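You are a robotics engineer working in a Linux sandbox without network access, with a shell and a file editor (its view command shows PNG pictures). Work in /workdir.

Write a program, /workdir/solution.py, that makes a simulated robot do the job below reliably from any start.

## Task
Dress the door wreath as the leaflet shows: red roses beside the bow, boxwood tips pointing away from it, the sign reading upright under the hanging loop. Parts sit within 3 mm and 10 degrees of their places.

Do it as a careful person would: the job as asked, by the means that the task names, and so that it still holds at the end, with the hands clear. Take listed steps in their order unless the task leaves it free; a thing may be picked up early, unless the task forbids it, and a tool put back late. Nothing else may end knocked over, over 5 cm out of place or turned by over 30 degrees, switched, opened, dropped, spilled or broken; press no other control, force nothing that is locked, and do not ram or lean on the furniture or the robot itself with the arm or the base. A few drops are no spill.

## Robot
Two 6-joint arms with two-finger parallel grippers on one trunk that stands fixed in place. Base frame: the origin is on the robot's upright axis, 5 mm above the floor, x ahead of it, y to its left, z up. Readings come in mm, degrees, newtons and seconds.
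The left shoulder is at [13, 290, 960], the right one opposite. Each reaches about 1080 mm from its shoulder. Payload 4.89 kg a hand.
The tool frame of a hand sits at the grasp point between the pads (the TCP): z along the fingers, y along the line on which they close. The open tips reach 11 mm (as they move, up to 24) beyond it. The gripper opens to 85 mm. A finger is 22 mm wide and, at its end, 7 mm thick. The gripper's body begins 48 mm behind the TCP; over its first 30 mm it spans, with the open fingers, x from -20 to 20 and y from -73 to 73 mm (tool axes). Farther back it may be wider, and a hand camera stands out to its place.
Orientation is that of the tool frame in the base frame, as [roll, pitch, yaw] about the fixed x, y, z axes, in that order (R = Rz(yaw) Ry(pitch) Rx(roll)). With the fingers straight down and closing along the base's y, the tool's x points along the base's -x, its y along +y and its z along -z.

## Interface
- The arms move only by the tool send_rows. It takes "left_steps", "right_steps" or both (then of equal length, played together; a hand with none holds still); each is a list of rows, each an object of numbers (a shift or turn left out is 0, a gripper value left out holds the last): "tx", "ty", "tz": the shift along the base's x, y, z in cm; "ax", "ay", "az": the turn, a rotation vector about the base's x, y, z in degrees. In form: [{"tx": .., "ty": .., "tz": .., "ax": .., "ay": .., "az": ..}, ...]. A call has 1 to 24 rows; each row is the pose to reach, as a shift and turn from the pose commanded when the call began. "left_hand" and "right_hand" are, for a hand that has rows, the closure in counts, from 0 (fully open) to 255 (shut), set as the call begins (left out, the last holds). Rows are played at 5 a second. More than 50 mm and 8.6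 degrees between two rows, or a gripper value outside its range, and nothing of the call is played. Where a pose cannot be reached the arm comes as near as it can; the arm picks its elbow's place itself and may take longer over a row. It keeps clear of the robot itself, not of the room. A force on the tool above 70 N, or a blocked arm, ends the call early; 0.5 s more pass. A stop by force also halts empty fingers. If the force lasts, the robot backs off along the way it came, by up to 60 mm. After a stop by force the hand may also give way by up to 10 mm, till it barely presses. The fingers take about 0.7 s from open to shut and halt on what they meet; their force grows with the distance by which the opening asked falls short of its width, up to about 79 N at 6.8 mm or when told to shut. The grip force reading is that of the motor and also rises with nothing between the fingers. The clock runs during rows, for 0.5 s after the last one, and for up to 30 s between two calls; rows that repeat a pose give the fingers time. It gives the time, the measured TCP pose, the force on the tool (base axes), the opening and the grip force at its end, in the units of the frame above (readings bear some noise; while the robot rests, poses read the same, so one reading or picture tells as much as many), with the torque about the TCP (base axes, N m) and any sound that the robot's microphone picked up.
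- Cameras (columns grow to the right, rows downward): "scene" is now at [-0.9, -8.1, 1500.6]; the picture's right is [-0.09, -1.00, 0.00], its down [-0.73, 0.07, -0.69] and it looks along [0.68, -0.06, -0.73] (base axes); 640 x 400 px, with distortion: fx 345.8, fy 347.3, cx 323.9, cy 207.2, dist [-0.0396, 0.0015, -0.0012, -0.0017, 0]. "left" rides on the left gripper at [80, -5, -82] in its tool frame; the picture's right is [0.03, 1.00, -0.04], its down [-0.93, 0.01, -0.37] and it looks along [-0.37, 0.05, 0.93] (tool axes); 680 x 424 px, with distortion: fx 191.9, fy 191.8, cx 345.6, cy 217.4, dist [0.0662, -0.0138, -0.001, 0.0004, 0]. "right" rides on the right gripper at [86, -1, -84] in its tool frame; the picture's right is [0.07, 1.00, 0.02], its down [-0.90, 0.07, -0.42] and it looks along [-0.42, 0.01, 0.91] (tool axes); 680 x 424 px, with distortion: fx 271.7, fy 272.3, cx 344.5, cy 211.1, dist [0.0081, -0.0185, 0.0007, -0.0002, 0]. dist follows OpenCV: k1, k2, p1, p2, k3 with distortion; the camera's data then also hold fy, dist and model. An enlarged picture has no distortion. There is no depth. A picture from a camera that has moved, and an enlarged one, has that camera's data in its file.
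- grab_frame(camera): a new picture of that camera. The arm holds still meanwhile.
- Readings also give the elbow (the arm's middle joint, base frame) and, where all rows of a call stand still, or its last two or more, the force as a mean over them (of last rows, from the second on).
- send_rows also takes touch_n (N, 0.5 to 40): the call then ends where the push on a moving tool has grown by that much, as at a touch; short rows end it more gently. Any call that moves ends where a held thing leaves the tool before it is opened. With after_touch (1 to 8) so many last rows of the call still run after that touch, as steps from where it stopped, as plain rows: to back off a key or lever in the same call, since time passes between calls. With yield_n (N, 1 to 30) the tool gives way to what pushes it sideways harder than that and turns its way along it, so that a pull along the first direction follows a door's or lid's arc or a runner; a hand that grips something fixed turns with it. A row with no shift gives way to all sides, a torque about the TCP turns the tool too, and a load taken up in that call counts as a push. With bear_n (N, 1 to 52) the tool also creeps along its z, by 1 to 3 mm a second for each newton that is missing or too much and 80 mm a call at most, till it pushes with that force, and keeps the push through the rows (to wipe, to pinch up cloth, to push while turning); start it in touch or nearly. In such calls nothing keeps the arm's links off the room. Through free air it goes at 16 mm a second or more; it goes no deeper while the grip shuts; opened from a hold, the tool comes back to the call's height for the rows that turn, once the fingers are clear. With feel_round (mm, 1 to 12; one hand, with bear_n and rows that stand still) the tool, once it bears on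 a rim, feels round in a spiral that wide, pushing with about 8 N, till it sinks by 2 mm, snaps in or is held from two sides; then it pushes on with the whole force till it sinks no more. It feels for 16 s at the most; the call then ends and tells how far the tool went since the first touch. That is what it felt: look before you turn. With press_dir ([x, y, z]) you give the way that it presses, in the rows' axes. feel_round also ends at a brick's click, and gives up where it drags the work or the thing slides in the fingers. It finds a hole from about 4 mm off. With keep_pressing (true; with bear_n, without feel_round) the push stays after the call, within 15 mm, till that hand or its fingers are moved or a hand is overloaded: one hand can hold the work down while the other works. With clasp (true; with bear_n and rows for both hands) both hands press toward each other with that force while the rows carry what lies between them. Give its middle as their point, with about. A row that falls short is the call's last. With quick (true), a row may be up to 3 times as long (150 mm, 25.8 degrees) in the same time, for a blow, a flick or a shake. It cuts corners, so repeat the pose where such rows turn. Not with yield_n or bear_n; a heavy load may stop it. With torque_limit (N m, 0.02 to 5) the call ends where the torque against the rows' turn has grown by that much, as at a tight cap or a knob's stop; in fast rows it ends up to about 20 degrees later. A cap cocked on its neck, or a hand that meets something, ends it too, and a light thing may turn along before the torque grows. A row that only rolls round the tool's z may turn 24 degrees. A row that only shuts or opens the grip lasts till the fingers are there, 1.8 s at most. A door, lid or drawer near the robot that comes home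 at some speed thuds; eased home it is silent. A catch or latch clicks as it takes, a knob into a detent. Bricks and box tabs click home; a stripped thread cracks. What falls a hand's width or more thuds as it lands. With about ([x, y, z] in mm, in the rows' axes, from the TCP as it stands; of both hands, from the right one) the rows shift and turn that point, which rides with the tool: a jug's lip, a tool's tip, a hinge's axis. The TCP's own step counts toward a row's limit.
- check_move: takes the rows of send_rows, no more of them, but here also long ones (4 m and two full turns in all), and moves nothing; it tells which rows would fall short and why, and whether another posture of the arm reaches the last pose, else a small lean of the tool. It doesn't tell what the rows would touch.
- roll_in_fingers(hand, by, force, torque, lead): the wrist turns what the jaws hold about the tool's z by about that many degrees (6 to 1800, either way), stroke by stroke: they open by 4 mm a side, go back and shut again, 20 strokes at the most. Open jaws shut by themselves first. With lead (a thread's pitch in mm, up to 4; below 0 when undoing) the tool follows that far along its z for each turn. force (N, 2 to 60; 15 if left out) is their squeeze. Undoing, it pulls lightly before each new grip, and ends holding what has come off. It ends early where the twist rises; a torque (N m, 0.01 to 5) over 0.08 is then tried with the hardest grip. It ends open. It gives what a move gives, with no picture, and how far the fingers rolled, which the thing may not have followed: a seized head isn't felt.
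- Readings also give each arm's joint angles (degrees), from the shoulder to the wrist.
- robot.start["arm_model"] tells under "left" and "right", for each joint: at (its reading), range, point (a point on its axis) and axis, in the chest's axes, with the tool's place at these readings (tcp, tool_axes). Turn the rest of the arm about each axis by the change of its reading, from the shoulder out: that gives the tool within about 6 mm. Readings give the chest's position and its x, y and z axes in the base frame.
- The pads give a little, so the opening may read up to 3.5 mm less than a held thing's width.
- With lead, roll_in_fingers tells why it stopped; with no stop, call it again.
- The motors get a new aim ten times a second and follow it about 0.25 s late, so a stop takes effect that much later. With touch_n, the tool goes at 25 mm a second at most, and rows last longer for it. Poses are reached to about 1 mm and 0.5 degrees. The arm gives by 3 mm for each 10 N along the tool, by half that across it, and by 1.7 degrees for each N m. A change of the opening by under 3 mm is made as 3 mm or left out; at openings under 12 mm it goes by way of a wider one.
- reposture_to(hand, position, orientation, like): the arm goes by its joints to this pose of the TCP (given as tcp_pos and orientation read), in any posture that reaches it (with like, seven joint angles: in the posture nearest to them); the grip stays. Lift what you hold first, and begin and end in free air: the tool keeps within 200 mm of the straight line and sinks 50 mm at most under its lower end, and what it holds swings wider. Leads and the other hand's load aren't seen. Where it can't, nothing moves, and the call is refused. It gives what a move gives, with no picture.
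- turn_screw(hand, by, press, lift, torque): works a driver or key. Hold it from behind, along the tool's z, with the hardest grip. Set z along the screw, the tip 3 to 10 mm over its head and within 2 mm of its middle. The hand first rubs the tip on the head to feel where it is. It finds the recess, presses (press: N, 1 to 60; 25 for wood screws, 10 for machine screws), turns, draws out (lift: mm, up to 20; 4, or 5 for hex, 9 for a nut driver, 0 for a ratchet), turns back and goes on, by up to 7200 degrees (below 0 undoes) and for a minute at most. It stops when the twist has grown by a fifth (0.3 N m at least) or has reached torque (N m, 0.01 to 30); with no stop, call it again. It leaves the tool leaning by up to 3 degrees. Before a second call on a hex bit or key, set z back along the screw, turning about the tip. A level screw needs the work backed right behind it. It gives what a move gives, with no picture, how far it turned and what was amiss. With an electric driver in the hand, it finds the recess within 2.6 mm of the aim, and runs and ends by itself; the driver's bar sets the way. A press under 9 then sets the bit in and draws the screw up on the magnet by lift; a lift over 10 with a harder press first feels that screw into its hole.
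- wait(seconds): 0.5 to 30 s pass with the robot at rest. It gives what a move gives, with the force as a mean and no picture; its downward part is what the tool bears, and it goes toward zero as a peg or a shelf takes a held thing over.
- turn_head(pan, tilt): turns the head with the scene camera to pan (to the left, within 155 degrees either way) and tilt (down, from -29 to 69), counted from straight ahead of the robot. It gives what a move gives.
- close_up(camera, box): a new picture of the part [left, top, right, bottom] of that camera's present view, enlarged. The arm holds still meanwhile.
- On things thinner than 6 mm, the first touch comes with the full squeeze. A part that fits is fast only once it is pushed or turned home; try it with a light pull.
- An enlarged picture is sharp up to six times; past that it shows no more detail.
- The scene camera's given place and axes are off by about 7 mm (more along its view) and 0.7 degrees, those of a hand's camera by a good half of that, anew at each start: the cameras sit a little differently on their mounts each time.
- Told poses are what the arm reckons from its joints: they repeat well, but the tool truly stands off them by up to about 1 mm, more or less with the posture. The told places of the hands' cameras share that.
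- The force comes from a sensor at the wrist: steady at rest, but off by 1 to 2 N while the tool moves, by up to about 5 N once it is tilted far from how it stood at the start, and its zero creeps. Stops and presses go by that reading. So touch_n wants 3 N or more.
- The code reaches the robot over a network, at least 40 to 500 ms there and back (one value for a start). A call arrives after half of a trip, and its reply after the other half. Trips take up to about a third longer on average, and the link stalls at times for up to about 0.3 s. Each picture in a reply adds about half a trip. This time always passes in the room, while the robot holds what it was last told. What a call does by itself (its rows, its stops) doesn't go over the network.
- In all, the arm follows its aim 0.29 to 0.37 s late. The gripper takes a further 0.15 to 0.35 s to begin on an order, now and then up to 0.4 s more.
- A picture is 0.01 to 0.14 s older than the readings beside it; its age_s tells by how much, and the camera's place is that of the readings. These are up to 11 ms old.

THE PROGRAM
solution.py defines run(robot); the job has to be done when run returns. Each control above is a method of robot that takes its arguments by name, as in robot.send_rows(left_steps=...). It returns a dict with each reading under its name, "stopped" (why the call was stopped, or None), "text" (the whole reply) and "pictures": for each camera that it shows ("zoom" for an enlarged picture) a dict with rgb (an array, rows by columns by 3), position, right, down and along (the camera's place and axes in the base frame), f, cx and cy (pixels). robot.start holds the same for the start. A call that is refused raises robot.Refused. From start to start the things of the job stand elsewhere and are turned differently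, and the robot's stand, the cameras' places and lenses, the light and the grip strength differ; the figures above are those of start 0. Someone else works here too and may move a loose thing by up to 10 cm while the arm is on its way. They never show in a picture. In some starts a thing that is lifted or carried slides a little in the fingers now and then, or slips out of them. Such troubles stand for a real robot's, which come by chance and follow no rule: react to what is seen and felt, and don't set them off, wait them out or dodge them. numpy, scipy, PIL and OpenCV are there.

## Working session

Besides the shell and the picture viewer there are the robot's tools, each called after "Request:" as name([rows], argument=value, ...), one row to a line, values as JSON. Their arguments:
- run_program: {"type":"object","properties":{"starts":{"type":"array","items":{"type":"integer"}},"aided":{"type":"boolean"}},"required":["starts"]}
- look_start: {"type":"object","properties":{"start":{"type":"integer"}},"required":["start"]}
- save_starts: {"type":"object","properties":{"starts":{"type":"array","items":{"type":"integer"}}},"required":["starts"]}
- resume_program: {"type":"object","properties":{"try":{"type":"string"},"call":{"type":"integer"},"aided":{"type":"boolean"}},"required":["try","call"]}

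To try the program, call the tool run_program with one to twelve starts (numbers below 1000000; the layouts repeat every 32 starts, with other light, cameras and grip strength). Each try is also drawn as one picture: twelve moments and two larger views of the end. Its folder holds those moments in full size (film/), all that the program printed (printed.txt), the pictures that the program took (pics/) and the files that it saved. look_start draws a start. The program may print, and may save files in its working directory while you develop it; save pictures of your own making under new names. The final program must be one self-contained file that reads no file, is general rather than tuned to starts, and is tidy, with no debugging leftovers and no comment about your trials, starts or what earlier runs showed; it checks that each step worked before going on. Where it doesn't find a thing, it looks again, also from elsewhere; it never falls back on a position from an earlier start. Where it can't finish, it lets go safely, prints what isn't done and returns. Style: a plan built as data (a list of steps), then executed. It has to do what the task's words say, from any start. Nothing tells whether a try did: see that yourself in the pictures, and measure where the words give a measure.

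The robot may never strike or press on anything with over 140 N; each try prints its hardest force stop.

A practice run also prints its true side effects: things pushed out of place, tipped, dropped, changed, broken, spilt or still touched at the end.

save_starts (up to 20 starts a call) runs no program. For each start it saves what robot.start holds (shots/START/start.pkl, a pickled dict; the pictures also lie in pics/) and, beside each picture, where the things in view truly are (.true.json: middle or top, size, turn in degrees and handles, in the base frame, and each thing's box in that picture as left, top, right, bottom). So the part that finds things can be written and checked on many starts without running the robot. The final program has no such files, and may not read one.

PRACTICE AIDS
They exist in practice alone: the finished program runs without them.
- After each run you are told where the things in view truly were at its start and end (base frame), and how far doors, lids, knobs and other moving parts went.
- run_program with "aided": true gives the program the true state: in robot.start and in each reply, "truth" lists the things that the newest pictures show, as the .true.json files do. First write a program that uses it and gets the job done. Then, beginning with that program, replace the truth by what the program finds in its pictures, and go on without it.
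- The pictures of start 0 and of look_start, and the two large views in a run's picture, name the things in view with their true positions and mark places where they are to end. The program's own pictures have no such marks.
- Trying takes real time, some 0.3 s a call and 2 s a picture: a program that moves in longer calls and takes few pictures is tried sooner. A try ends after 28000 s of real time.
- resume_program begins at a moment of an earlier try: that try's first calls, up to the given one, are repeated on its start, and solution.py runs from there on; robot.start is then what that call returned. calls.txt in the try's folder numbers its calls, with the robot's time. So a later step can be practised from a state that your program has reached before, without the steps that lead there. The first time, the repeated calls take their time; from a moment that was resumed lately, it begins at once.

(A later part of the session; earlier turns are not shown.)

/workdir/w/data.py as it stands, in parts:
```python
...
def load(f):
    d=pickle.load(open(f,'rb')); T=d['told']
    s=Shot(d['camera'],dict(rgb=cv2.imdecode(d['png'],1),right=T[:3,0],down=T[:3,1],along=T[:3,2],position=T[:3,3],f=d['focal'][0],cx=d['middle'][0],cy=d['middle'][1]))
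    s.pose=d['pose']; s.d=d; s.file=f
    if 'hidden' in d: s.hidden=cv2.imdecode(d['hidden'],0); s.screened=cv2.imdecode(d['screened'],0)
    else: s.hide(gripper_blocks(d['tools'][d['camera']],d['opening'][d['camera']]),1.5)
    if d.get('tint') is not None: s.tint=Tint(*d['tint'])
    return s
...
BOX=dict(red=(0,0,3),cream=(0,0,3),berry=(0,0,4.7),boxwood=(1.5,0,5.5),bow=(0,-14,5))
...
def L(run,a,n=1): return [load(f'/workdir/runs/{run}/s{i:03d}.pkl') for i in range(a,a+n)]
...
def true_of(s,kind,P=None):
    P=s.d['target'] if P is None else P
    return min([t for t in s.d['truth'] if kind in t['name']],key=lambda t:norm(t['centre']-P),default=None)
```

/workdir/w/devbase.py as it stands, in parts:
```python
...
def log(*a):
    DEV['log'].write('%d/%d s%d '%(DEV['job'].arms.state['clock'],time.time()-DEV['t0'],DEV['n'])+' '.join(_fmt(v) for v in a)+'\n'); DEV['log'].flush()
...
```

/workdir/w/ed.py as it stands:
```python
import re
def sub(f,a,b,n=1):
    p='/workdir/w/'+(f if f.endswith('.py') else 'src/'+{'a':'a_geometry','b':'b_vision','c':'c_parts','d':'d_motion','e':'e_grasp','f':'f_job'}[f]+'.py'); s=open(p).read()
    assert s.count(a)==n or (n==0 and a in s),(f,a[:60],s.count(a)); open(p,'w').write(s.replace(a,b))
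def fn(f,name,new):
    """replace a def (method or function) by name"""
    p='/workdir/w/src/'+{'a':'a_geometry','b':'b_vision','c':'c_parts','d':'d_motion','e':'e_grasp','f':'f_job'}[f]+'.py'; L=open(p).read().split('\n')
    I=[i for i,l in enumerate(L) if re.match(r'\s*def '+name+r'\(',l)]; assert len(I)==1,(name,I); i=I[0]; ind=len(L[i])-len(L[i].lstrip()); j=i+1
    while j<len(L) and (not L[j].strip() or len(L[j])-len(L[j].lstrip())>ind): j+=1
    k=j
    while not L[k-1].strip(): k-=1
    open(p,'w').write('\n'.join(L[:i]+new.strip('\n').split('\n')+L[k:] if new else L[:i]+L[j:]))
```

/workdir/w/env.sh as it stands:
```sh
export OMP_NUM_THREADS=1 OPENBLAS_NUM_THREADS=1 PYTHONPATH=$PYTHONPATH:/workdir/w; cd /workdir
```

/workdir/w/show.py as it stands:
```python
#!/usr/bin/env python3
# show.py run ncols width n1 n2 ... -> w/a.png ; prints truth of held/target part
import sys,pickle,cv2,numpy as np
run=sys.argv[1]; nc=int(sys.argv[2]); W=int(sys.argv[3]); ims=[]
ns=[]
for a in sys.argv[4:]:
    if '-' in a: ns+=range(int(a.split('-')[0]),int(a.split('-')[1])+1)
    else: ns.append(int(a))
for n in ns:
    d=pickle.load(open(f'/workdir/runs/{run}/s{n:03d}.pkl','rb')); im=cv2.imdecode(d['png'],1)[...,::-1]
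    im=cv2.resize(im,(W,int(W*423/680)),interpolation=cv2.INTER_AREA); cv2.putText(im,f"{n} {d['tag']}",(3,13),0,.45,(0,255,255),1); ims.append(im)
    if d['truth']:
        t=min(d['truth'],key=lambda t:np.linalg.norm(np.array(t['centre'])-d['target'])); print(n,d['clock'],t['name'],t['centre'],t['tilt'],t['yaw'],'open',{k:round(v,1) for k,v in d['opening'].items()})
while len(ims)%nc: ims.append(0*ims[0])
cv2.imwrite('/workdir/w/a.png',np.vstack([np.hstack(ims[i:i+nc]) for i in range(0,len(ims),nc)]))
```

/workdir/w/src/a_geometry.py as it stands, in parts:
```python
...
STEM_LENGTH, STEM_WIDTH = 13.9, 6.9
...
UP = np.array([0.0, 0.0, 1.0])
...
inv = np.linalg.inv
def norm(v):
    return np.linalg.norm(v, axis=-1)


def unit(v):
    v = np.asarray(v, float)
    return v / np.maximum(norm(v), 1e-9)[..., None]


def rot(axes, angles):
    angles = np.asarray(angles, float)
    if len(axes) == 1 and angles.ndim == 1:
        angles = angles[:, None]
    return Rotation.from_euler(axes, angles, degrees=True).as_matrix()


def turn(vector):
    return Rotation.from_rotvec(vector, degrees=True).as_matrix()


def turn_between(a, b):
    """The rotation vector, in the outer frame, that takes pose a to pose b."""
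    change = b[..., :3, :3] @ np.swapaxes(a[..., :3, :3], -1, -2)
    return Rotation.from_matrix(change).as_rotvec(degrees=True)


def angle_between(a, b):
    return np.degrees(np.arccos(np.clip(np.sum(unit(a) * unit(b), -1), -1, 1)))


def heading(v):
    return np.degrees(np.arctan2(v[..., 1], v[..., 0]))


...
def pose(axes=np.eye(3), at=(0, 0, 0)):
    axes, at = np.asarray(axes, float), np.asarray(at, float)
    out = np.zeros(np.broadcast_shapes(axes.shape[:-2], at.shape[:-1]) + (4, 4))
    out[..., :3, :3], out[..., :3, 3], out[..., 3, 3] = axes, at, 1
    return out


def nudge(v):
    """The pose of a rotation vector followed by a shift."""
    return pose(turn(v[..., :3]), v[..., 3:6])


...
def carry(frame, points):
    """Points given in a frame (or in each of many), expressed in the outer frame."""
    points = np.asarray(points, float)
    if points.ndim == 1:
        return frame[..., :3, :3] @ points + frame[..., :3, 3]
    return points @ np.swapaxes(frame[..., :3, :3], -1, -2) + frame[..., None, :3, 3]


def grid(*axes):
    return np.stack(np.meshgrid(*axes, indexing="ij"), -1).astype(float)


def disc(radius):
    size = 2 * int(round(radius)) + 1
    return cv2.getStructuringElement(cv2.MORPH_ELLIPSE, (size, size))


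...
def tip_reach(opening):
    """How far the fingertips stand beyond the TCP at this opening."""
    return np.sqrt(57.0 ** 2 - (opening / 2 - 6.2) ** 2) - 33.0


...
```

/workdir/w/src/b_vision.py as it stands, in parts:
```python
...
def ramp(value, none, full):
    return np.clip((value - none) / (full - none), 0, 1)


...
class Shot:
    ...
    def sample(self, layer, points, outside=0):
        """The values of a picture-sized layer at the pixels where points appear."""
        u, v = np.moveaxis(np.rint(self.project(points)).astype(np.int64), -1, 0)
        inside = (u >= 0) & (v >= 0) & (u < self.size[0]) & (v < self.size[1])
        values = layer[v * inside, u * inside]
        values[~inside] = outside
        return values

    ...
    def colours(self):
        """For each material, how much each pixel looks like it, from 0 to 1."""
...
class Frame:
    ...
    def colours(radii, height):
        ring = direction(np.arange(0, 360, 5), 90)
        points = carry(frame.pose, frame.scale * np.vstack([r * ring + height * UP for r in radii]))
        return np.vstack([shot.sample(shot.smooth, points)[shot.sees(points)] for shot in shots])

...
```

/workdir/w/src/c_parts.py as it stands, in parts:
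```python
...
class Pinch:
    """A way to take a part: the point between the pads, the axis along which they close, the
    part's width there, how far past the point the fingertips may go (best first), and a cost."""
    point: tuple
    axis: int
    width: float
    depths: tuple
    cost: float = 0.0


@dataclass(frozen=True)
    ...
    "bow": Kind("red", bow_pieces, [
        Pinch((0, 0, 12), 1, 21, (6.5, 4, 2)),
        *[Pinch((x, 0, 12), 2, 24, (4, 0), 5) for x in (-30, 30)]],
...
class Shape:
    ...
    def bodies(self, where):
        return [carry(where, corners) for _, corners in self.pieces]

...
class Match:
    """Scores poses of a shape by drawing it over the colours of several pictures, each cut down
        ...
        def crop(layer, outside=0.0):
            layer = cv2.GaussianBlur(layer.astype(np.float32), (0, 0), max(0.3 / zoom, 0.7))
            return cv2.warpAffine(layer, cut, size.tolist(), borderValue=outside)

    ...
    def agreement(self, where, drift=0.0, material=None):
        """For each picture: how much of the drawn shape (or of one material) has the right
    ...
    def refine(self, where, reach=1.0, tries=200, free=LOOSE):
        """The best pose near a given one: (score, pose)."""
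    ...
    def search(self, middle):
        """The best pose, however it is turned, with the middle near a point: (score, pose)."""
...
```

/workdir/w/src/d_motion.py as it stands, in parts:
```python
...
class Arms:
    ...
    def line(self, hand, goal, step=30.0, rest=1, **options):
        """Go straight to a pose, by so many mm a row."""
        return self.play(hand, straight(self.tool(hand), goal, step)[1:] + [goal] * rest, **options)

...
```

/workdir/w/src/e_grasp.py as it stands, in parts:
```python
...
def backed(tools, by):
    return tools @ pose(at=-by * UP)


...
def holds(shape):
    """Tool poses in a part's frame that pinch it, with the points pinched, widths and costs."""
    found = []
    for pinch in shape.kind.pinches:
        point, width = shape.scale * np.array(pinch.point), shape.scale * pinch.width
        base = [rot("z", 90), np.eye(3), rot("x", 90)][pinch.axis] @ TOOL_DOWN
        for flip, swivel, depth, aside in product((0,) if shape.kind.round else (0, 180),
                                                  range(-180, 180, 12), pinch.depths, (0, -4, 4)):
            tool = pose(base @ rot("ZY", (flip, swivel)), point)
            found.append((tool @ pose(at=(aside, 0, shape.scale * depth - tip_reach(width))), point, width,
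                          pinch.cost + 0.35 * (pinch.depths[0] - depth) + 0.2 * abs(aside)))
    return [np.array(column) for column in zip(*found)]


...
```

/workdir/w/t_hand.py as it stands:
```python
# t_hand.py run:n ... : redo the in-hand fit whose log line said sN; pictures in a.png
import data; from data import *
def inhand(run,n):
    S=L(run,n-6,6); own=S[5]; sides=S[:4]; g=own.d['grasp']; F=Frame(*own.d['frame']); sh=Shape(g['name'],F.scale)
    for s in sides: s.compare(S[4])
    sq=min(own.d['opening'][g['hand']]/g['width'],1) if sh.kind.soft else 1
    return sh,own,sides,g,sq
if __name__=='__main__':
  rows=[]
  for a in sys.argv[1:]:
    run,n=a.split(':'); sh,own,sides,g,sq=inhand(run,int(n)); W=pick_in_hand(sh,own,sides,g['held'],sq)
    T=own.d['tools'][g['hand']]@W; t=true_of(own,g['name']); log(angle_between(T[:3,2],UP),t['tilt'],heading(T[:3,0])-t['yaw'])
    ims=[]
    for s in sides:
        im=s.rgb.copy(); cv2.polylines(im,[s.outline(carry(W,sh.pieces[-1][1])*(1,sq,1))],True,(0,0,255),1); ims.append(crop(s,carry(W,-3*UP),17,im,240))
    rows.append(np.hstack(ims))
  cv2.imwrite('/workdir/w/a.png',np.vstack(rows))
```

View /workdir/w/a.png

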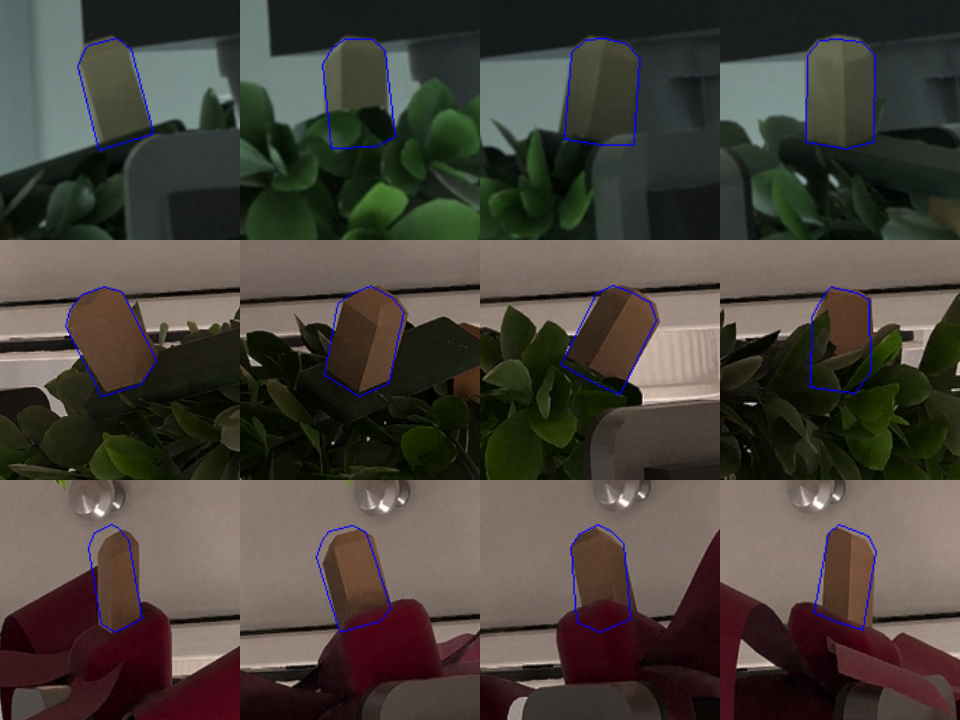

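```bash
. /workdir/w/env.sh; sed -n '/^class Shot/,/^class Frame/p' w/src/b_vision.py; cat > w/mk_hand.py <<'E'
from t_hand import *
import re
data.log=lambda *a:None
out=[]; k=int(sys.argv[1]); i=0
for f in sorted(glob.glob('/workdir/runs/01[345]_*/log.txt')):
    run=f.split('/')[-2]
    for n in re.findall(r' s(\d+) in hand',open(f).read()):
        i+=1
        if i%2!=k: continue
        sh,own,sides,g,sq=inhand(run,int(n)); guess=g['held']; pivot=pose(at=sh.middle)
        t=true_of(own,g['name'])
        if t is None: continue
        match=Match(sh,[own,*sides],carry(guess,sh.middle),sh.radius+15,density=1.6,body_weight=0.4,squash=sq)
        found=[match.refine(guess@pivot@pose(l)@inv(pivot),tries=130) for l in [np.eye(3),*turn(25*np.vstack([np.eye(3),-np.eye(3)]))]]
        W=max(found,key=itemgetter(0))[1]
        for r in (.7,-.5,.2): W=match.refine(W,r)[1]
        out.append(dict(run=run,n=int(n),W=W,t=t,kind=g['name']))
pickle.dump(out,open(f'/workdir/w/hand{k}.pkl','wb'))
E
(python w/mk_hand.py 0 & python w/mk_hand.py 1; wait); ls -la w/hand*.pkl
```

```text
class Shot:
    """A picture with its camera's pose and lens."""

    def __init__(self, camera, data, correction=np.eye(4), tint=Tint()):
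        self.camera, self.rgb, self.tint = camera, np.asarray(data["rgb"], np.uint8), tint
        axes = np.column_stack([data["right"], data["down"], data["along"]])
        self.told = pose(Rotation.from_matrix(axes).as_matrix(), data["position"])
        self.pose = self.told @ correction
        self.focal = np.array([data["f"], data.get("fy", data["f"])], float)
        self.middle = np.array([data["cx"], data["cy"]], float)
        self.bulge = np.asarray(data.get("dist", (0, 0)), float)[:2]
        self.size = np.array(self.rgb.shape[1::-1])
        self.hidden = np.zeros(self.rgb.shape[:2], np.uint8)
        self.screened = self.unchanged = np.zeros_like(self.hidden)

    def project(self, points):
        local = (np.asarray(points, float) - self.pose[:3, 3]) @ self.pose[:3, :3]
        flat = local[..., :2] / np.maximum(local[..., 2:], 1.0)
        if self.bulge.any():
            r2 = np.minimum(np.sum(flat * flat, -1, keepdims=True), 4.0)
            flat = flat * (1 + self.bulge[0] * r2 + self.bulge[1] * r2 * r2)
        return flat * self.focal + self.middle

    def rays(self, pixels):
        flat = (np.asarray(pixels, float) - self.middle) / self.focal
        return unit(np.concatenate([flat, np.ones_like(flat[..., :1])], -1) @ self.pose[:3, :3].T)

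    def on_level(self, pixels, height):
        rays = self.rays(pixels)
        return self.pose[:3, 3] + rays * (height - self.pose[2, 3]) / np.minimum(rays[..., 2:], -1e-3)

    def pixels_per_mm(self, point):
        return self.focal[0] / max((point - self.pose[:3, 3]) @ self.pose[:3, 2], 1.0)

    def sample(self, layer, points, outside=0):
        """The values of a picture-sized layer at the pixels where points appear."""
        u, v = np.moveaxis(np.rint(self.project(points)).astype(np.int64), -1, 0)
        inside = (u >= 0) & (v >= 0) & (u < self.size[0]) & (v < self.size[1])
        values = layer[v * inside, u * inside]
        values[~inside] = outside
        return values

    def sees(self, points):
        return self.sample(self.hidden, points, outside=1) == 0

    def outline(self, points):
        return cv2.convexHull(np.rint(np.clip(self.project(points), -2e4, 2e4)).astype(np.int32))

    def covered(self, bodies, margin=0.0):
        """A mask of the pixels within so many mm of convex bodies, each given by its corners."""
        mask = np.zeros_like(self.hidden)
        for corners in bodies:
            if ((corners - self.pose[:3, 3]) @ self.pose[:3, 2]).min() > 1:
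                outline = self.outline(corners)
                rim = min(2 * margin * self.pixels_per_mm(corners.mean(0)), 200)
                cv2.fillConvexPoly(mask, outline, 1)
                cv2.polylines(mask, [outline], True, 1, int(rim) + 1)
        return mask

    def hide(self, bodies, margin=0.0):
        """Mark the pixels that convex bodies cover as telling nothing."""
        self.hidden |= self.covered(bodies, margin)

    def hide_horizon(self):
        """Hide the pixels that see the table too flat to tell much."""
        rays = self.rays(grid(*map(np.arange, self.size)))
        self.hidden |= (angle_between(rays, -UP).T > 56).astype(np.uint8)

    def local_density(self, level):
        """Pixels per mm in the middle of the picture, for things at this height."""
        return self.pixels_per_mm(self.on_level(self.size / 2, level))

    def compare(self, backdrop):
        """Note which pixels look as in an earlier picture from the same place."""
        ratio = np.log((self.smooth + 8) / (backdrop.smooth + 8))
        self.unchanged = ramp(abs(ratio - np.median(ratio, (0, 1))).max(2), 0.16, 0.08)

    @cached_property
    def smooth(self):
        return cv2.GaussianBlur((self.rgb / self.tint.grey).astype(np.float32), (0, 0), 0.9)

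    @cached_property
    def warmth(self):
        red, blue = self.smooth[..., 0], self.smooth[..., 2]
        return (red - blue) / (red + blue + 12)

    @cached_property
    def colours(self):
        """For each material, how much each pixel looks like it, from 0 to 1."""
        hue, saturation, value = cv2.split(cv2.cvtColor(self.smooth, cv2.COLOR_RGB2HSV))
        hue, vivid = (hue + 90) % 360 - 90, saturation * value / (value + 8)
        light, woodiness = value / np.median(value), self.warmth / self.tint.wood
        tan = band(hue, 12, 20, 55, 68)
        return {
            "red": band(hue, -40, -25, 10, 17) * ramp(vivid, 0.2, 0.36),
            "leaf": band(hue, 60, 75, 122, 135) * ramp(vivid, 0.1, 0.24),
            "cream": (band(hue, 5, 18, 58, 75) * ramp(self.warmth, 0.02, 0.045)
                      * ramp(woodiness, 0.88, 0.68) * ramp(light, 0.2, 0.4)),
            "wood": tan * ramp(woodiness, 0.55, 0.85),
            "paint": band(hue, 120, 132, 175, 190) * ramp(vivid, 0.05, 0.11) * ramp(light, 1.3, 1.0),
            "felt": band(hue, 180, 195, 245, 265) * ramp(vivid, 0.04, 0.1),
            "dark": ramp(light, 0.36, 0.2),
            "grey": ramp(vivid, 0.085, 0.05) * ramp(light, 0.2, 0.36),
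        }

    def floor(self, table):
        """A mask of the wooden floor: wood that spreads wider than anything on the table."""
        wide = 36 * self.local_density(table)
        wood = cv2.morphologyEx((self.colours["wood"] > 0.3).astype(np.uint8), cv2.MORPH_CLOSE, disc(2))
        core = cv2.distanceTransform(wood * (1 - self.hidden), cv2.DIST_L2, 5) > wide
        return wood * (cv2.distanceTransform((~core).astype(np.uint8), cv2.DIST_L2, 5) < 1.15 * wide)

    @cached_property
    def grain(self):
        """The strength of fine detail round each pixel."""
        shade = np.log(self.smooth.max(2) + 12)
        return abs(shade - cv2.GaussianBlur(shade, (0, 0), 2.5))


def triangulate(origins, rays):
    """The points nearest to bundles of rays (the views along the first axis)."""
    across = np.eye(3) - rays[..., :, None] * rays[..., None, :]
    origins = origins.reshape((len(origins),) + (1,) * (rays.ndim - 2) + (3, 1))
    return np.linalg.solve(across.sum(0) + 1e-9 * np.eye(3), (across @ origins).sum(0))[..., 0]


# ------------------------------------------------------------------------------------ the frame


class Frame:
-rw-r--r-- 1 agent agent 25303 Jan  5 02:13 w/hand0.pkl
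-rw-r--r-- 1 agent agent 25688 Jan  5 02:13 w/hand1.pkl
```

```bash
. /workdir/w/env.sh; cat > /tmp/e.py <<'E'
from ed import *
fn('c','pick_in_hand','''def stem_sections(shape, shot, where):
    """Slice a stem's picture along its expected line. Gives the direction across it, the depths
    and sideways offsets of the slices that show in full, and the depth at which it ends."""
    root, down = where[:3, 3], -where[:3, 2]
    across = unit(np.cross(down, root - shot.pose[:3, 3]))
    cells = grid(np.arange(0.5, 20, 0.25), np.arange(-10, 10.01, 0.1))
    wood = shot.colours["wood"] * (1 - shot.unchanged)
    wood = (shot.sample(wood, root + cells @ [down, across]) > 0.4).astype(np.uint8)
    for operation, radius in ((cv2.MORPH_CLOSE, 3), (cv2.MORPH_OPEN, 5)):
        wood = cv2.morphologyEx(wood, operation, disc(radius))
    patches, _ = ndimage.label(wood)
    core = (abs(cells - (8, 0)) < (5, 3)).all(2)
    wood = wood * (patches == np.argmax(np.bincount(patches[core], wood[core])))
    depths, widths = cells[:, 0, 0], 0.1 * wood.sum(1)
    excess = widths - np.ptp(shape.bodies(where)[-1] @ across)
    full = abs(excess - np.clip(np.sort(excess)[-10], -1.2, 1.2)) < 0.5
    offsets = 0.1 * (wood * cells[..., 1]).sum(1)[full] / widths[full]
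    return across, depths[full], offsets, depths[widths > 2.5].max(initial=0)


def align_stem(shape, sides, where, squash):
    """Lay a held pick's stem onto its middle line in the side views, which may all be off by the
    same drift. Gives the pose and how many of the views agree with it."""
    squeeze = np.diag([1, squash, 1, 1])
    for _ in range(2):
        seen, equations, ends = squeeze @ where, [], []
        for number, shot in enumerate(sides):
            across, depths, offsets, end = stem_sections(shape, shot, seen)
            x, y = across @ seen[:3, :2]
            equations += [(y * np.radians(depth), -x * np.radians(depth), x, y, 1, offset, number)
                          for depth, offset in zip(depths, offsets)]
            ends.append(end)
        if not equations:
            return where, 0
        *terms, offsets, numbers = np.transpose(equations)
        fit = least_squares(lambda v: np.r_[v @ terms - offsets, v * (0.03, 0.03, 0.1, 0.1, 0.1)],
                            np.zeros(5), loss="soft_l1", f_scale=0.2)
        rise = np.clip(shape.scale * STEM_LENGTH - np.median(ends), -3, 3)
        where = where @ nudge(np.r_[fit.x[:2], 0, fit.x[2:4], rise])
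    close = numbers[abs(fit.fun[:-5]) < 0.4].astype(int)
    return where, np.sum(np.bincount(close) > 8)


def pick_in_hand(shape, own, sides, guess, squash):
    """The pose of a held pick in the tool's frame, or None. The pictures (one by the hand's own
    camera, several from the side while it rolled) have their poses in that frame."""
    pivot = pose(at=shape.middle)
    around = carry(guess, shape.middle), shape.radius + 15
    match = Match(shape, [own, *sides], *around, density=1.6, body_weight=0.4, squash=squash)
    leans = [np.eye(3), *turn(25 * np.vstack([np.eye(3), -np.eye(3)]))]
    found = [match.refine(guess @ pivot @ pose(lean) @ inv(pivot), tries=130) for lean in leans]
    score, where = match.refine(max(found, key=itemgetter(0))[1], 0.7)
    other_score, other = match.search(carry(where, shape.middle))
    if other_score > 1.02 * score:
        where = other
    for reach in (-0.5, 0.2):
        _, where = match.refine(where, reach)
    cover = match.agreement(where)[0]
    where, agreeing = align_stem(shape, sides, where, squash)
    log("in hand", (inv(guess) @ where)[:3, 3], turn_between(guess, where), 100 * cover, agreeing)
    return where if np.median(cover) > 0.6 and agreeing >= 3 else None
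''')
E
cp w/src/c_parts.py /tmp/c_old.py; python /tmp/e.py; cat > w/t_stem.py <<'E'
from t_hand import *
k=sys.argv[1]; R=[]
for c in pickle.load(open(f'/workdir/w/hand{k}.pkl','rb')):
    sh,own,sides,g,sq=inhand(c['run'],c['n']); W,ag=align_stem(sh,sides,c['W'],sq); t=c['t']; row=[]
    for V in (c['W'],W):
        T=own.d['tools'][g['hand']]@V; row+=[angle_between(T[:3,2],UP)-t['tilt'],*(carry(T,sh.scale*np.array(BOX[sh.name]))-t['centre'])]
    R.append((c['kind'],c['run'],c['n'],ag,t['tilt'],np.array(row)))
pickle.dump(R,open(f'/tmp/st{k}.pkl','wb'))
E
cat > w/t_stem.sh <<'E'
(python w/t_stem.py 0 & python w/t_stem.py 1; wait); python - <<'F'
import pickle,numpy as np
np.set_printoptions(precision=1,suppress=True)
R=sum([pickle.load(open(f'/tmp/st{k}.pkl','rb')) for k in (0,1)],[])
for kind in sorted({r[0] for r in R}):
    A=np.array([r[5] for r in R if r[0]==kind and r[3]>2]); print(kind,len(A),'mean',A.mean(0),'rms',np.sqrt((A**2).mean(0)),np.bincount([r[3] for r in R if r[0]==kind]))
for r in R:
    if r[3]<4 or abs(r[5][4])>2.4: print(*r[:5],r[5][[0,4]])
F
E
time sh w/t_stem.sh
```

```text
berry 10 mean [ 1.2 -0.2 -0.3  0.6  0.  -0.2 -0.2  0.2] rms [1.9 0.5 0.6 0.8 0.4 0.4 0.4 0.7] [1 5 0 1 9]
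bow 10 mean [ 0.5  0.3  0.6  0.8 -0.2  0.7  0.8  0.1] rms [0.9 1.  1.4 0.9 2.5 1.9 1.6 1.2] [0 0 1 3 7]
boxwood 48 mean [ 0.5  0.1 -0.1  0.9  0.1 -0.3 -0.3  0.4] rms [3.6 0.8 0.9 1.2 1.2 2.3 0.9 0.9] [ 2  2  4 20 28]
cream 11 mean [ 2.6 -0.  -0.2  0.7  0.8 -0.   0.1  0.5] rms [2.8 0.7 0.7 0.9 2.3 0.6 0.5 0.7] [1 3 1 3 8]
red 22 mean [ 1.2 -0.1 -0.1  0.6  0.3 -0.2 -0.   0.3] rms [1.6 0.6 0.4 0.9 1.7 0.7 0.3 0.7] [ 0  8  2  5 17]
red 014_start14 52 1 49 [ 0.4 -2.4]
red 014_start14 74 1 49 [ 0.9 -0.6]
red 014_start14 96 1 49 [-1.1 -2. ]
red 014_start14 123 1 49 [-1.1 -2.1]
bow 014_start2 37 2 0 [1.1 1.4]
red 014_start2 67 3 0 [2.7 0.4]
boxwood 014_start2 89 3 4 [2.8 0.6]
boxwood 014_start2 119 2 1 [2.1 2.9]
red 014_start25 56 3 1 [1.8 0.9]
red 014_start25 82 3 0 [1.1 7.5]
boxwood 014_start25 106 3 7 [-0.1  0.2]
boxwood 014_start25 136 0 1 [1.6 1.6]
boxwood 014_start25 157 3 3 [18.8 -0.1]
boxwood 014_start25 181 3 26 [-5.1 -1.3]
berry 014_start25 216 3 30 [0.3 0.3]
boxwood 014_start3 95 3 5 [1.9 1.2]
boxwood 014_start3 122 0 36 [27.1 27.1]
boxwood 014_start3 153 3 13 [-2.   0.4]
boxwood 014_start3 175 2 5 [1.7 1.1]
berry 014_start3 205 1 1 [2.5 2.4]
cream 014_start3 240 3 14 [3.4 7.2]
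red 014_start8 52 2 13 [1.2 3.6]
boxwood 014_start8 104 3 3 [ 2.8 -0.3]
boxwood 014_start8 138 2 1 [1.8 3.8]
boxwood 014_start8 168 3 1 [0.3 0.5]
berry 014_start8 198 1 1 [3.3 2.9]
cream 014_start8 228 2 1 [0.6 1.7]
red 014_start9 52 1 13 [-0.2  0.3]
boxwood 014_start9 84 3 1 [ 0.7 -0.8]
boxwood 014_start9 114 3 13 [-2.7  0.2]
cream 014_start9 196 3 12 [4.6 0.2]
red 015_start38 72 3 49 [ 1.3 -0.1]
bow 015_start46 37 4 17 [ 1.3 -4.6]
bow 014_start14 37 4 19 [ 1.8 -5. ]
red 014_start14 63 1 48 [ 0.3 -0.9]
red 014_start14 85 1 49 [1.1 0.1]
red 014_start14 112 2 49 [-2.7 -5.4]
red 014_start14 134 1 48 [-0.4 -1.5]
red 014_start2 52 3 36 [ 0.4 -0.5]
boxwood 014_start2 82 1 3 [ 2. -0.]
boxwood 014_start2 104 3 0 [1.4 1.3]
bow 014_start25 41 3 1 [-0.4 -0.2]
boxwood 014_start25 99 3 8 [-1.2 -0.5]
boxwood 014_start25 121 1 0 [0.8 2.8]
boxwood 014_start25 151 3 3 [0.2 4.2]
boxwood 014_start25 164 3 3 [ 1.7 -0.2]
berry 014_start25 196 0 1 [1.3 2. ]
cream 014_start25 231 1 1 [2.  1.8]
bow 014_start3 37 3 0 [0.7 2.2]
berry 014_start3 190 1 0 [ 3.9 10.3]
cream 014_start3 220 1 0 [4.4 4.4]
boxwood 014_start8 123 3 1 [3.2 1. ]
boxwood 014_start8 153 3 0 [3.2 1.6]
berry 014_start8 183 1 0 [3.9 2.8]
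bow 014_start9 37 3 1 [0.7 3.1]
boxwood 014_start9 99 2 0 [2.7 1.1]
berry 014_start9 151 1 0 [2.8 2.2]
cream 014_start9 181 1 0 [4.  1.4]
boxwood 015_start33 163 3 47 [-0.7 -1.6]
cream 015_start33 223 3 24 [ 2.2 -0.9]
boxwood 015_start38 87 3 29 [2.1 2.1]
boxwood 015_start38 139 3 47 [-1.   0.2]
cream 015_start38 229 0 24 [ 0.9 -5.4]
boxwood 015_start46 112 4 17 [-2.7 -2.8]
boxwood 015_start46 139 3 35 [-1.6 -3.3]
real	0m13.992s
user	0m26.259s
sys	0m1.006s
```

```bash
. /workdir/w/env.sh; cat > w/v_stem.py <<'E'
from t_hand import *
C={(c['run'],c['n']):c for k in (0,1) for c in pickle.load(open(f'/workdir/w/hand{k}.pkl','rb'))}; rows=[]
for a in sys.argv[1:]:
    run,n=a.split(':'); c=C[run,int(n)]; sh,own,sides,g,sq=inhand(run,int(n)); W,ag=align_stem(sh,sides,c['W'],sq); W=np.diag([1,sq,1,1])@W; ims=[]
    for s in sides:
        root,down=W[:3,3],-W[:3,2]; across=unit(np.cross(down,root-s.pose[:3,3])); P=root+grid(np.arange(-3,19,1/6),np.arange(-12,12,1/6))@[down,across]
        for im in (s.sample(s.rgb,P)[...,::-1],255*np.dstack([s.sample(l,P) for l in (s.unchanged,s.colours['wood'],s.colours['wood']*(1-s.unchanged))])):
            im=np.uint8(im).copy(); im[::2,72]=(255,0,0); ims.append(im)
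    rows.append(np.hstack(ims))
cv2.imwrite('/workdir/w/a.png',np.vstack(rows))
E
python w/v_stem.py 014_start3:190 014_start9:52 014_start25:136 015_start38:229 015_start46:37 015_start46:139
```

```text
(no output)
```

View /workdir/w/a.png

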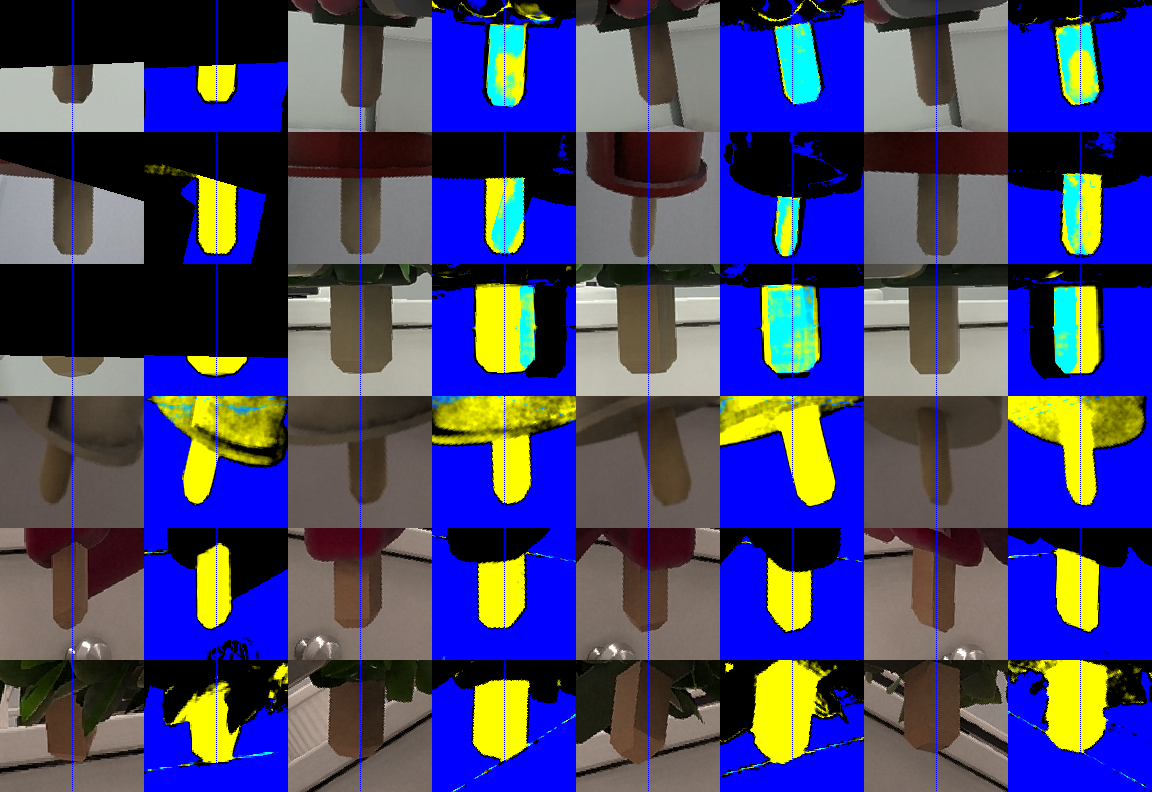

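```bash
. /workdir/w/env.sh; cat > /tmp/e.py <<'E'
from ed import *
sub('t_hand.py',"    S=L(run,n-6,6); own","    S=L(run,n-6,6); S=S[1:5]+[S[0],S[5]] if run<'015' else S; own")
fn('c','stem_sections','''def stem_line(shape, shot, where):
    """Find a stem near its expected line, by its colour and its two straight edges. Gives the
    direction across it, rows of (depth, sideways offset, weight), and the depth of its end."""
    root, down = where[:3, 3], -where[:3, 2]
    across = unit(np.cross(down, root - shot.pose[:3, 3]))
    depths, sides = np.arange(1, 20, 0.25), np.arange(-14, 14.01, 0.1)
    points = root + grid(depths, sides) @ [down, across]
    wood = shot.sample(shot.colours["wood"] * (1 - shot.unchanged), points)
    shade = np.log(shot.sample(shot.smooth, points) + 8)
    edge = np.sqrt(norm(ndimage.gaussian_filter(shade, (1.5, 1.5, 0), order=(0, 1, 0))))

    def flanks(layer, cells):
        return np.roll(layer, cells, 1), np.roll(layer, -cells, 1)

    half = round(5 * np.ptp(shape.bodies(where)[-1] @ across))
    inside = ndimage.uniform_filter1d(wood, 2 * half + 1) ** 2
    pairs = [np.multiply(*flanks(edge + 0.05, cells)) for cells in range(half - 3, half + 4)]
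    evidence = inside * np.max(pairs, axis=0)
    rows = np.flatnonzero(depths < shape.scale * STEM_LENGTH - 2.5)
    lines = grid(np.arange(-45, 46), np.arange(-3, 3.01, 0.07)).reshape(-1, 2)
    columns = len(sides) // 2 + lines[:, :1] + lines[:, 1:] * (depths[rows] - 7)
    found = ndimage.map_coordinates(evidence, np.broadcast_arrays(rows, columns), order=1)
    best = np.argmax(found.sum(1))
    offsets = sides[0] + 0.1 * columns[best]
    tip = wood[:, abs(sides - offsets[-1]) < 1.2].mean(1)
    return (across, np.column_stack([depths[rows], offsets, ramp(found[best], 0.02, 0.06)]),
            depths[np.argmax(np.cumsum((tip - 0.5) * (depths > 8)))])
''')
fn('c','align_stem','''def align_stem(shape, sides, where, squash):
    """Lay a held pick's stem onto its middle line in the side views, which may all be off by the
    same drift. Gives the pose and how many of the views agree with it."""
    for _ in range(2):
        seen = np.diag([1, squash, 1, 1]) @ where
        across, rows, ends = map(np.array, zip(*[stem_line(shape, shot, seen) for shot in sides]))
        depths, offsets, weights = rows.T
        x, y = (across @ seen[:3, :2]).T

        def misses(v):
            return (v[0] * y - v[1] * x) * np.radians(depths) + v[2] * x + v[3] * y + v[4] - offsets

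        v = least_squares(lambda v: np.append(misses(v) * weights, v * (0.03, 0.03, 0.1, 0.1, 0.1)),
                          np.zeros(5), loss="soft_l1", f_scale=0.3).x
        rise = np.clip(shape.scale * STEM_LENGTH - np.median(ends), -3, 3)
        where = where @ nudge(np.r_[v[:2], 0, v[2:4], rise])
    return where, np.sum(np.sum(weights * (abs(misses(v)) < 0.8), axis=0) > 4)
''')
E
python /tmp/e.py; (python w/mk_hand.py 0 & python w/mk_hand.py 1; wait); sh w/t_stem.sh; python - <<'E'
from t_hand import *
for s in L('015_start46',31,6):
    g=s.d['grasp']; T=s.d['tools'][g['hand']]; t=true_of(s,'bow'); t and log(carry(inv(T),t['centre']),t['tilt'],(t['yaw']-heading(T[:3,0]))%360,t['size'])
E
```

```text
berry 16 mean [ 1.8 -0.  -0.2  0.8  0.1 -0.   0.   0.4] rms [2.3 0.5 0.6 1.1 0.6 0.4 0.5 0.9] [ 0  0  0  0 16]
bow 11 mean [ 0.5  0.4  0.7  0.8 -0.6  0.8  0.8 -0.2] rms [0.9 1.2 1.5 0.9 2.1 1.8 1.6 0.9] [ 0  0  0  0 11]
boxwood 54 mean [ 0.5  0.  -0.1  0.9 -0.1  0.  -0.2  0.3] rms [2.7 0.7 0.8 1.2 0.7 0.7 0.7 0.7] [ 1  1  0  2 52]
cream 16 mean [ 1.8 -0.1 -0.2  0.8  0.  -0.1  0.   0.3] rms [2.2 0.6 0.7 1.  0.6 0.6 0.4 0.7] [ 0  0  0  0 16]
red 32 mean [ 0.3  0.   0.1  1.  -0.4 -0.1  0.1  0.4] rms [1.5 0.6 0.5 1.3 0.9 0.5 0.4 0.8] [ 0  0  0  9 23]
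red 014_start14 52 3 49 [-1.  -1.9]
red 014_start14 74 3 49 [-1.5 -1.9]
red 014_start14 96 3 49 [-2.1 -2.1]
red 014_start14 123 3 49 [-3.1 -1. ]
boxwood 014_start25 157 1 3 [17.3 69.1]
boxwood 014_start3 122 0 36 [84.1 84.1]
bow 015_start46 37 4 17 [ 1.3 -4.7]
bow 014_start14 37 4 19 [ 2.2 -5. ]
red 014_start14 63 3 48 [-0.7 -0.5]
red 014_start14 85 3 49 [-0.3 -1.5]
red 014_start14 112 3 49 [-2.5 -1.3]
red 014_start14 134 3 48 [-3.  -1.4]
red 014_start2 52 3 36 [ 0.7 -0.6]
boxwood 014_start25 151 3 3 [7.5 0.2]
boxwood 015_start33 163 3 47 [-0.7 -0.6]
boxwood 015_start38 139 4 47 [-1.  -3.4]
[3.3 -7.1 24.0] 17 179 [78 59 37.0]
[3.0 -8.1 24.0] 17 179 [78 59 37.0]
[3.3 -8.6 24.1] 16 179 [78 59 37.0]
[3.5 -7.8 24.1] 16 179 [78 59 37.0]
[3.6 -8.1 24.7] 17 179 [78 59 37.0]
[3.6 -8.1 24.7] 17 179 [78 59 37.0]
```

```bash
. /workdir/w/env.sh; cat > /tmp/t.py <<'E'
from t_hand import *
for c in sum([pickle.load(open(f'/workdir/w/hand{k}.pkl','rb')) for k in (0,1)],[]):
    if c['kind'] in('boxwood','berry'): continue
    sh,own,sides,g,sq=inhand(c['run'],c['n']); W,ag=align_stem(sh,sides,c['W'],sq); t=c['t']
    e=carry(W,sh.scale*np.array(BOX[sh.name]))-carry(inv(own.d['tools'][g['hand']]),t['centre'])
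    if c['kind']=='bow' or abs(e[1])>1 or abs(W[1,2])>.08: log(c['kind'],c['run'][2:],c['n'],sq*100,'err',e,'root',W[:3,3],'down',-57.3*W[:2,2],'tails',-W[1,1])
E
python /tmp/t.py;  w/lg 015_start46 130 172 'grasp|true'; python w/t_plan.py 015_start46 26 bow >/dev/null; python - <<'E'
from t_hand import *
sh,own,sides,g,sq=inhand('015_start46',37)
a=cv2.imread('/workdir/w/a.png'); b=np.hstack([crop(s,np.array([0,0,15.]),45,None,260)[::-1,::-1] for s in [*sides,own]]); cv2.imwrite('/workdir/w/a.png',np.vstack([a,b]))
E
```

```text
bow 4_start2 37 60 err [1.0 0.7 0.3] root [0.3 0.1 31.9] down [-0.5 -0.1] tails 1.0
cream 4_start3 240 68 err [-0.0 1.2 0.3] root [-2.5 0.7 25.4] down [-13.3 -1.6] tails -1.0
bow 5_start37 37 69 err [0.4 -0.6 -0.6] root [1.9 -0.7 33.3] down [4.0 -3.4] tails -1.0
bow 5_start38 37 61 err [-0.1 -0.3 -0.0] root [0.3 0.0 30.8] down [0.4 -0.7] tails -1.0
bow 5_start46 37 64 err [-0.1 -5.1 1.9] root [4.7 0.2 31.4] down [12.0 -0.5] tails -1.0
bow 4_start14 37 60 err [0.5 -5.7 1.9] root [6.7 0.6 31.0] down [14.5 0.1] tails -1.0
bow 4_start25 41 58 err [-1.0 0.1 -0.7] root [-0.2 -0.0 34.7] down [0.1 0.3] tails -1.0
bow 4_start3 37 56 err [0.6 0.3 0.7] root [-0.2 -0.0 29.5] down [0.1 0.6] tails -1.0
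bow 4_start8 37 55 err [-1.7 -0.2 -0.5] root [2.6 0.5 28.3] down [10.0 3.5] tails -1.0
red 4_start8 89 67 err [-0.7 0.1 -0.6] root [0.4 0.4 31.5] down [-22.7 4.8] tails -1.0
bow 4_start9 37 63 err [0.2 0.4 -0.4] root [-0.6 -0.0 29.1] down [-0.3 -0.4] tails 1.0
bow 5_start33 37 65 err [-0.2 0.5 -0.1] root [-0.8 0.0 30.5] down [0.1 -0.5] tails -1.0
cream 5_start33 223 65 err [0.8 -1.1 0.4] root [3.0 -0.4 29.8] down [22.3 2.5] tails -1.0
bow 5_start52 37 59 err [-0.0 0.1 -0.5] root [-2.4 0.0 30.4] down [-9.6 -1.3] tails -1.0
162 s30 true found [-0.2 0.4 -1.2] tilt 37 37 -0.6
162 s30 grasp right 1.5 [0.1 8.7 0 1.3 2] tilt 13 hold 24 20.1 33.1 True [0 0]
```

View /workdir/w/a.png

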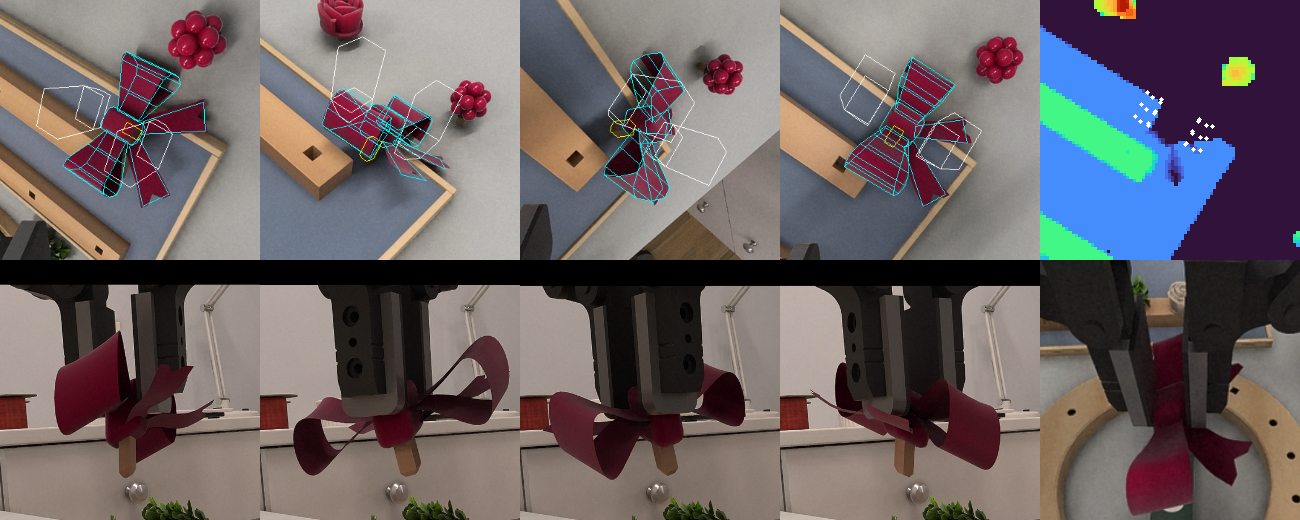

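```bash
. /workdir/w/env.sh; cat > /tmp/e.py <<'E'
from ed import *
sub('c','''    part's width there, how far past the point the fingertips may go (best first), and a cost."""''','''    part's width there, how far past the point the fingertips may go (best first), a cost, and a
    level of the part that they should stay above."""''')
sub('c','''    cost: float = 0.0
''','''    cost: float = 0.0
    floor: float = -np.inf
''')
sub('c','Pinch((0, 0, 12), 1, 21, (6.5, 4, 2))','Pinch((0, 0, 12), 1, 21, (6.5, 4.5, 2.5), floor=4.5)')
sub('e','''            tool = pose(base @ rot("ZY", (flip, swivel)), point)
            found.append((tool @ pose(at=(aside, 0, shape.scale * depth - tip_reach(width))), point, width,
                          pinch.cost + 0.35 * (pinch.depths[0] - depth) + 0.2 * abs(aside)))
''','''            tips = pose(base @ rot("ZY", (flip, swivel)), point) @ pose(at=(aside, 0, shape.scale * depth))
            too_low = max(pinch.floor - tips[2, 3] + 10 * abs(tips[2, 0]), 0)
            cost = pinch.cost + 0.35 * (pinch.depths[0] - depth) + 0.2 * abs(aside) + too_low
            found.append((backed(tips, tip_reach(width)), point, width, cost))
''')
E
python /tmp/e.py; sed -n '/^def dark_spots\|^def find_holes/,/^def adjust_cameras/p' w/src/b_vision.py | head -120; python w/show.py 015_start38 3 440 102 109 139-142 | cut -c1-80
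```

```text
def find_holes(shot, height):
    """The pixels of the dark spots that plywood surrounds."""
    density = shot.local_density(height)
    wood = shot.smooth[..., 0] - 0.7 * shot.smooth[..., 2]
    size = 2 * int(8 * density) + 1
    around = cv2.morphologyEx(wood, cv2.MORPH_CLOSE, np.ones((size, size), np.uint8))
    count, labels, boxes, _ = cv2.connectedComponentsWithStats(
        (wood < 0.55 * around).astype(np.uint8))
    found = []
    for label, (x, y, w, h, area) in enumerate(boxes):
        if (not 6 < area / density ** 2 < 160 or area < 5 or min(x, y) < 5
                or x + w > shot.size[0] - 5 or y + h > shot.size[1] - 5):
            continue
        window = np.s_[y - 4:y + h + 4, x - 4:x + w + 4]
        spot = (labels[window] == label).astype(np.uint8)
        core = cv2.dilate(spot, disc(2))
        rim = cv2.dilate(spot, disc(4)) > core
        level = np.median(wood[window][rim])
        if (np.median(shot.warmth[window][rim]) < 0.06 or shot.hidden[window].any()
                or np.percentile(wood[window][rim], 4) < 0.7 * level):
            continue
        weight = np.clip((0.8 - wood[window] / level) / 0.45, 0, 1) * core
        if weight.sum() > 2:
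            found.append(np.array(ndimage.center_of_mass(weight))[::-1] + (x - 4, y - 4))
    return np.array(found).reshape(-1, 2)


def match_holes(shot, height, seats, scales=(0.85, 1.18)):
    """Lay the pattern of open holes over those seen: (frame, seat numbers, pixels) or None."""
    pixels = find_holes(shot, height)
    if len(pixels) < 5:
        return None
    points, pattern = shot.on_level(pixels, height), hole_pattern(seats)
    seen, model = points[:, 0] + 1j * points[:, 1], pattern[:, 0] + 1j * pattern[:, 1]
    i, j, a, b = np.array([pair + slots for pair in zip(*np.triu_indices(len(seen), 1))
                           for slots in product(range(len(model)), repeat=2)
                           if abs(model[slots[0]] - model[slots[1]]) > 90]).T
    factor = (seen[i] - seen[j]) / (model[a] - model[b])
    fair = (abs(factor) > scales[0]) & (abs(factor) < scales[1])
    if not fair.any():
        return None
    laid = seen[i[fair], None] + factor[fair, None] * (model - model[a[fair], None])
    gaps = abs(laid[:, :, None] - seen)
    gaps = gaps[np.argmin(np.minimum(gaps.min(2), 3.5).sum(1))]
    numbers = np.flatnonzero(gaps.min(1) < 3.0)
    if len(numbers) < 5:
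        return None
    spots = gaps.argmin(1)[numbers]
    return Frame(*planar_fit(pattern[numbers], points[spots], scaled=True)), numbers, pixels[spots]


def follow_holes(shot, frame, seats, slack=5.0):
    """The frame, moved onto the open holes that show near their expected places, and where each
    of these holes was seen."""
    seen = shot.on_level(find_holes(shot, frame.middle[2]), frame.middle[2])
    pattern = frame.scale * hole_pattern(seats)
    if not len(seen) or not len(pattern):
        return frame, {}
    misses = seen - carry(frame.pose, pattern)[:, None]
    numbers = np.flatnonzero(norm(misses).min(1) < slack)
    if not len(numbers):
        return frame, {}
    spots = norm(misses).argmin(1)[numbers]
    if norm(np.ptp(pattern[numbers], axis=0)) > 35:
        where, _ = planar_fit(pattern[numbers], seen[spots])
    else:
        where = shifted(frame.pose, misses[numbers, spots].mean(0))
    return Frame(where, frame.scale), {seats[n]: seen[spot] for n, spot in zip(numbers, spots)}


def measure_tint(shots, frame):
    """A camera's tint, from its untinted pictures of the bare frame."""
    def colours(radii, height):
        ring = direction(np.arange(0, 360, 5), 90)
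        points = carry(frame.pose, frame.scale * np.vstack([r * ring + height * UP for r in radii]))
        return np.vstack([shot.sample(shot.smooth, points)[shot.sees(points)] for shot in shots])

    table = colours((15, 30, 45), -FRAME_HEIGHT) + 1
    grey = np.median(table / table[:, 1:2], axis=0)
    red, _, blue = (colours((96, 120), 0) / grey).T
    return Tint(grey, np.median((red - blue) / (red + blue + 12)))


def adjust_cameras(sightings, frame):
102 702.1 boxwood pick [761.0, 52.0, 837.0] 2 -1.0 open {'left': 85.0, 'right': 
109 776.3 red felt rose [603.0, -64.0, 772.0] 0 -80.0 open {'left': 85.0, 'right
139 982.6 boxwood pick [784.0, -83.0, 836.0] 3 65.0 open {'left': 85.0, 'right':
140 985.6 welcome sign [726.0, -63.0, 772.0] 0 -57.0 open {'left': 85.0, 'right'
141 988.8 welcome sign [726.0, -63.0, 772.0] 0 -57.0 open {'left': 85.0, 'right'
142 992.6 welcome sign [726.0, -63.0, 772.0] 0 -57.0 open {'left': 85.0, 'right'
```

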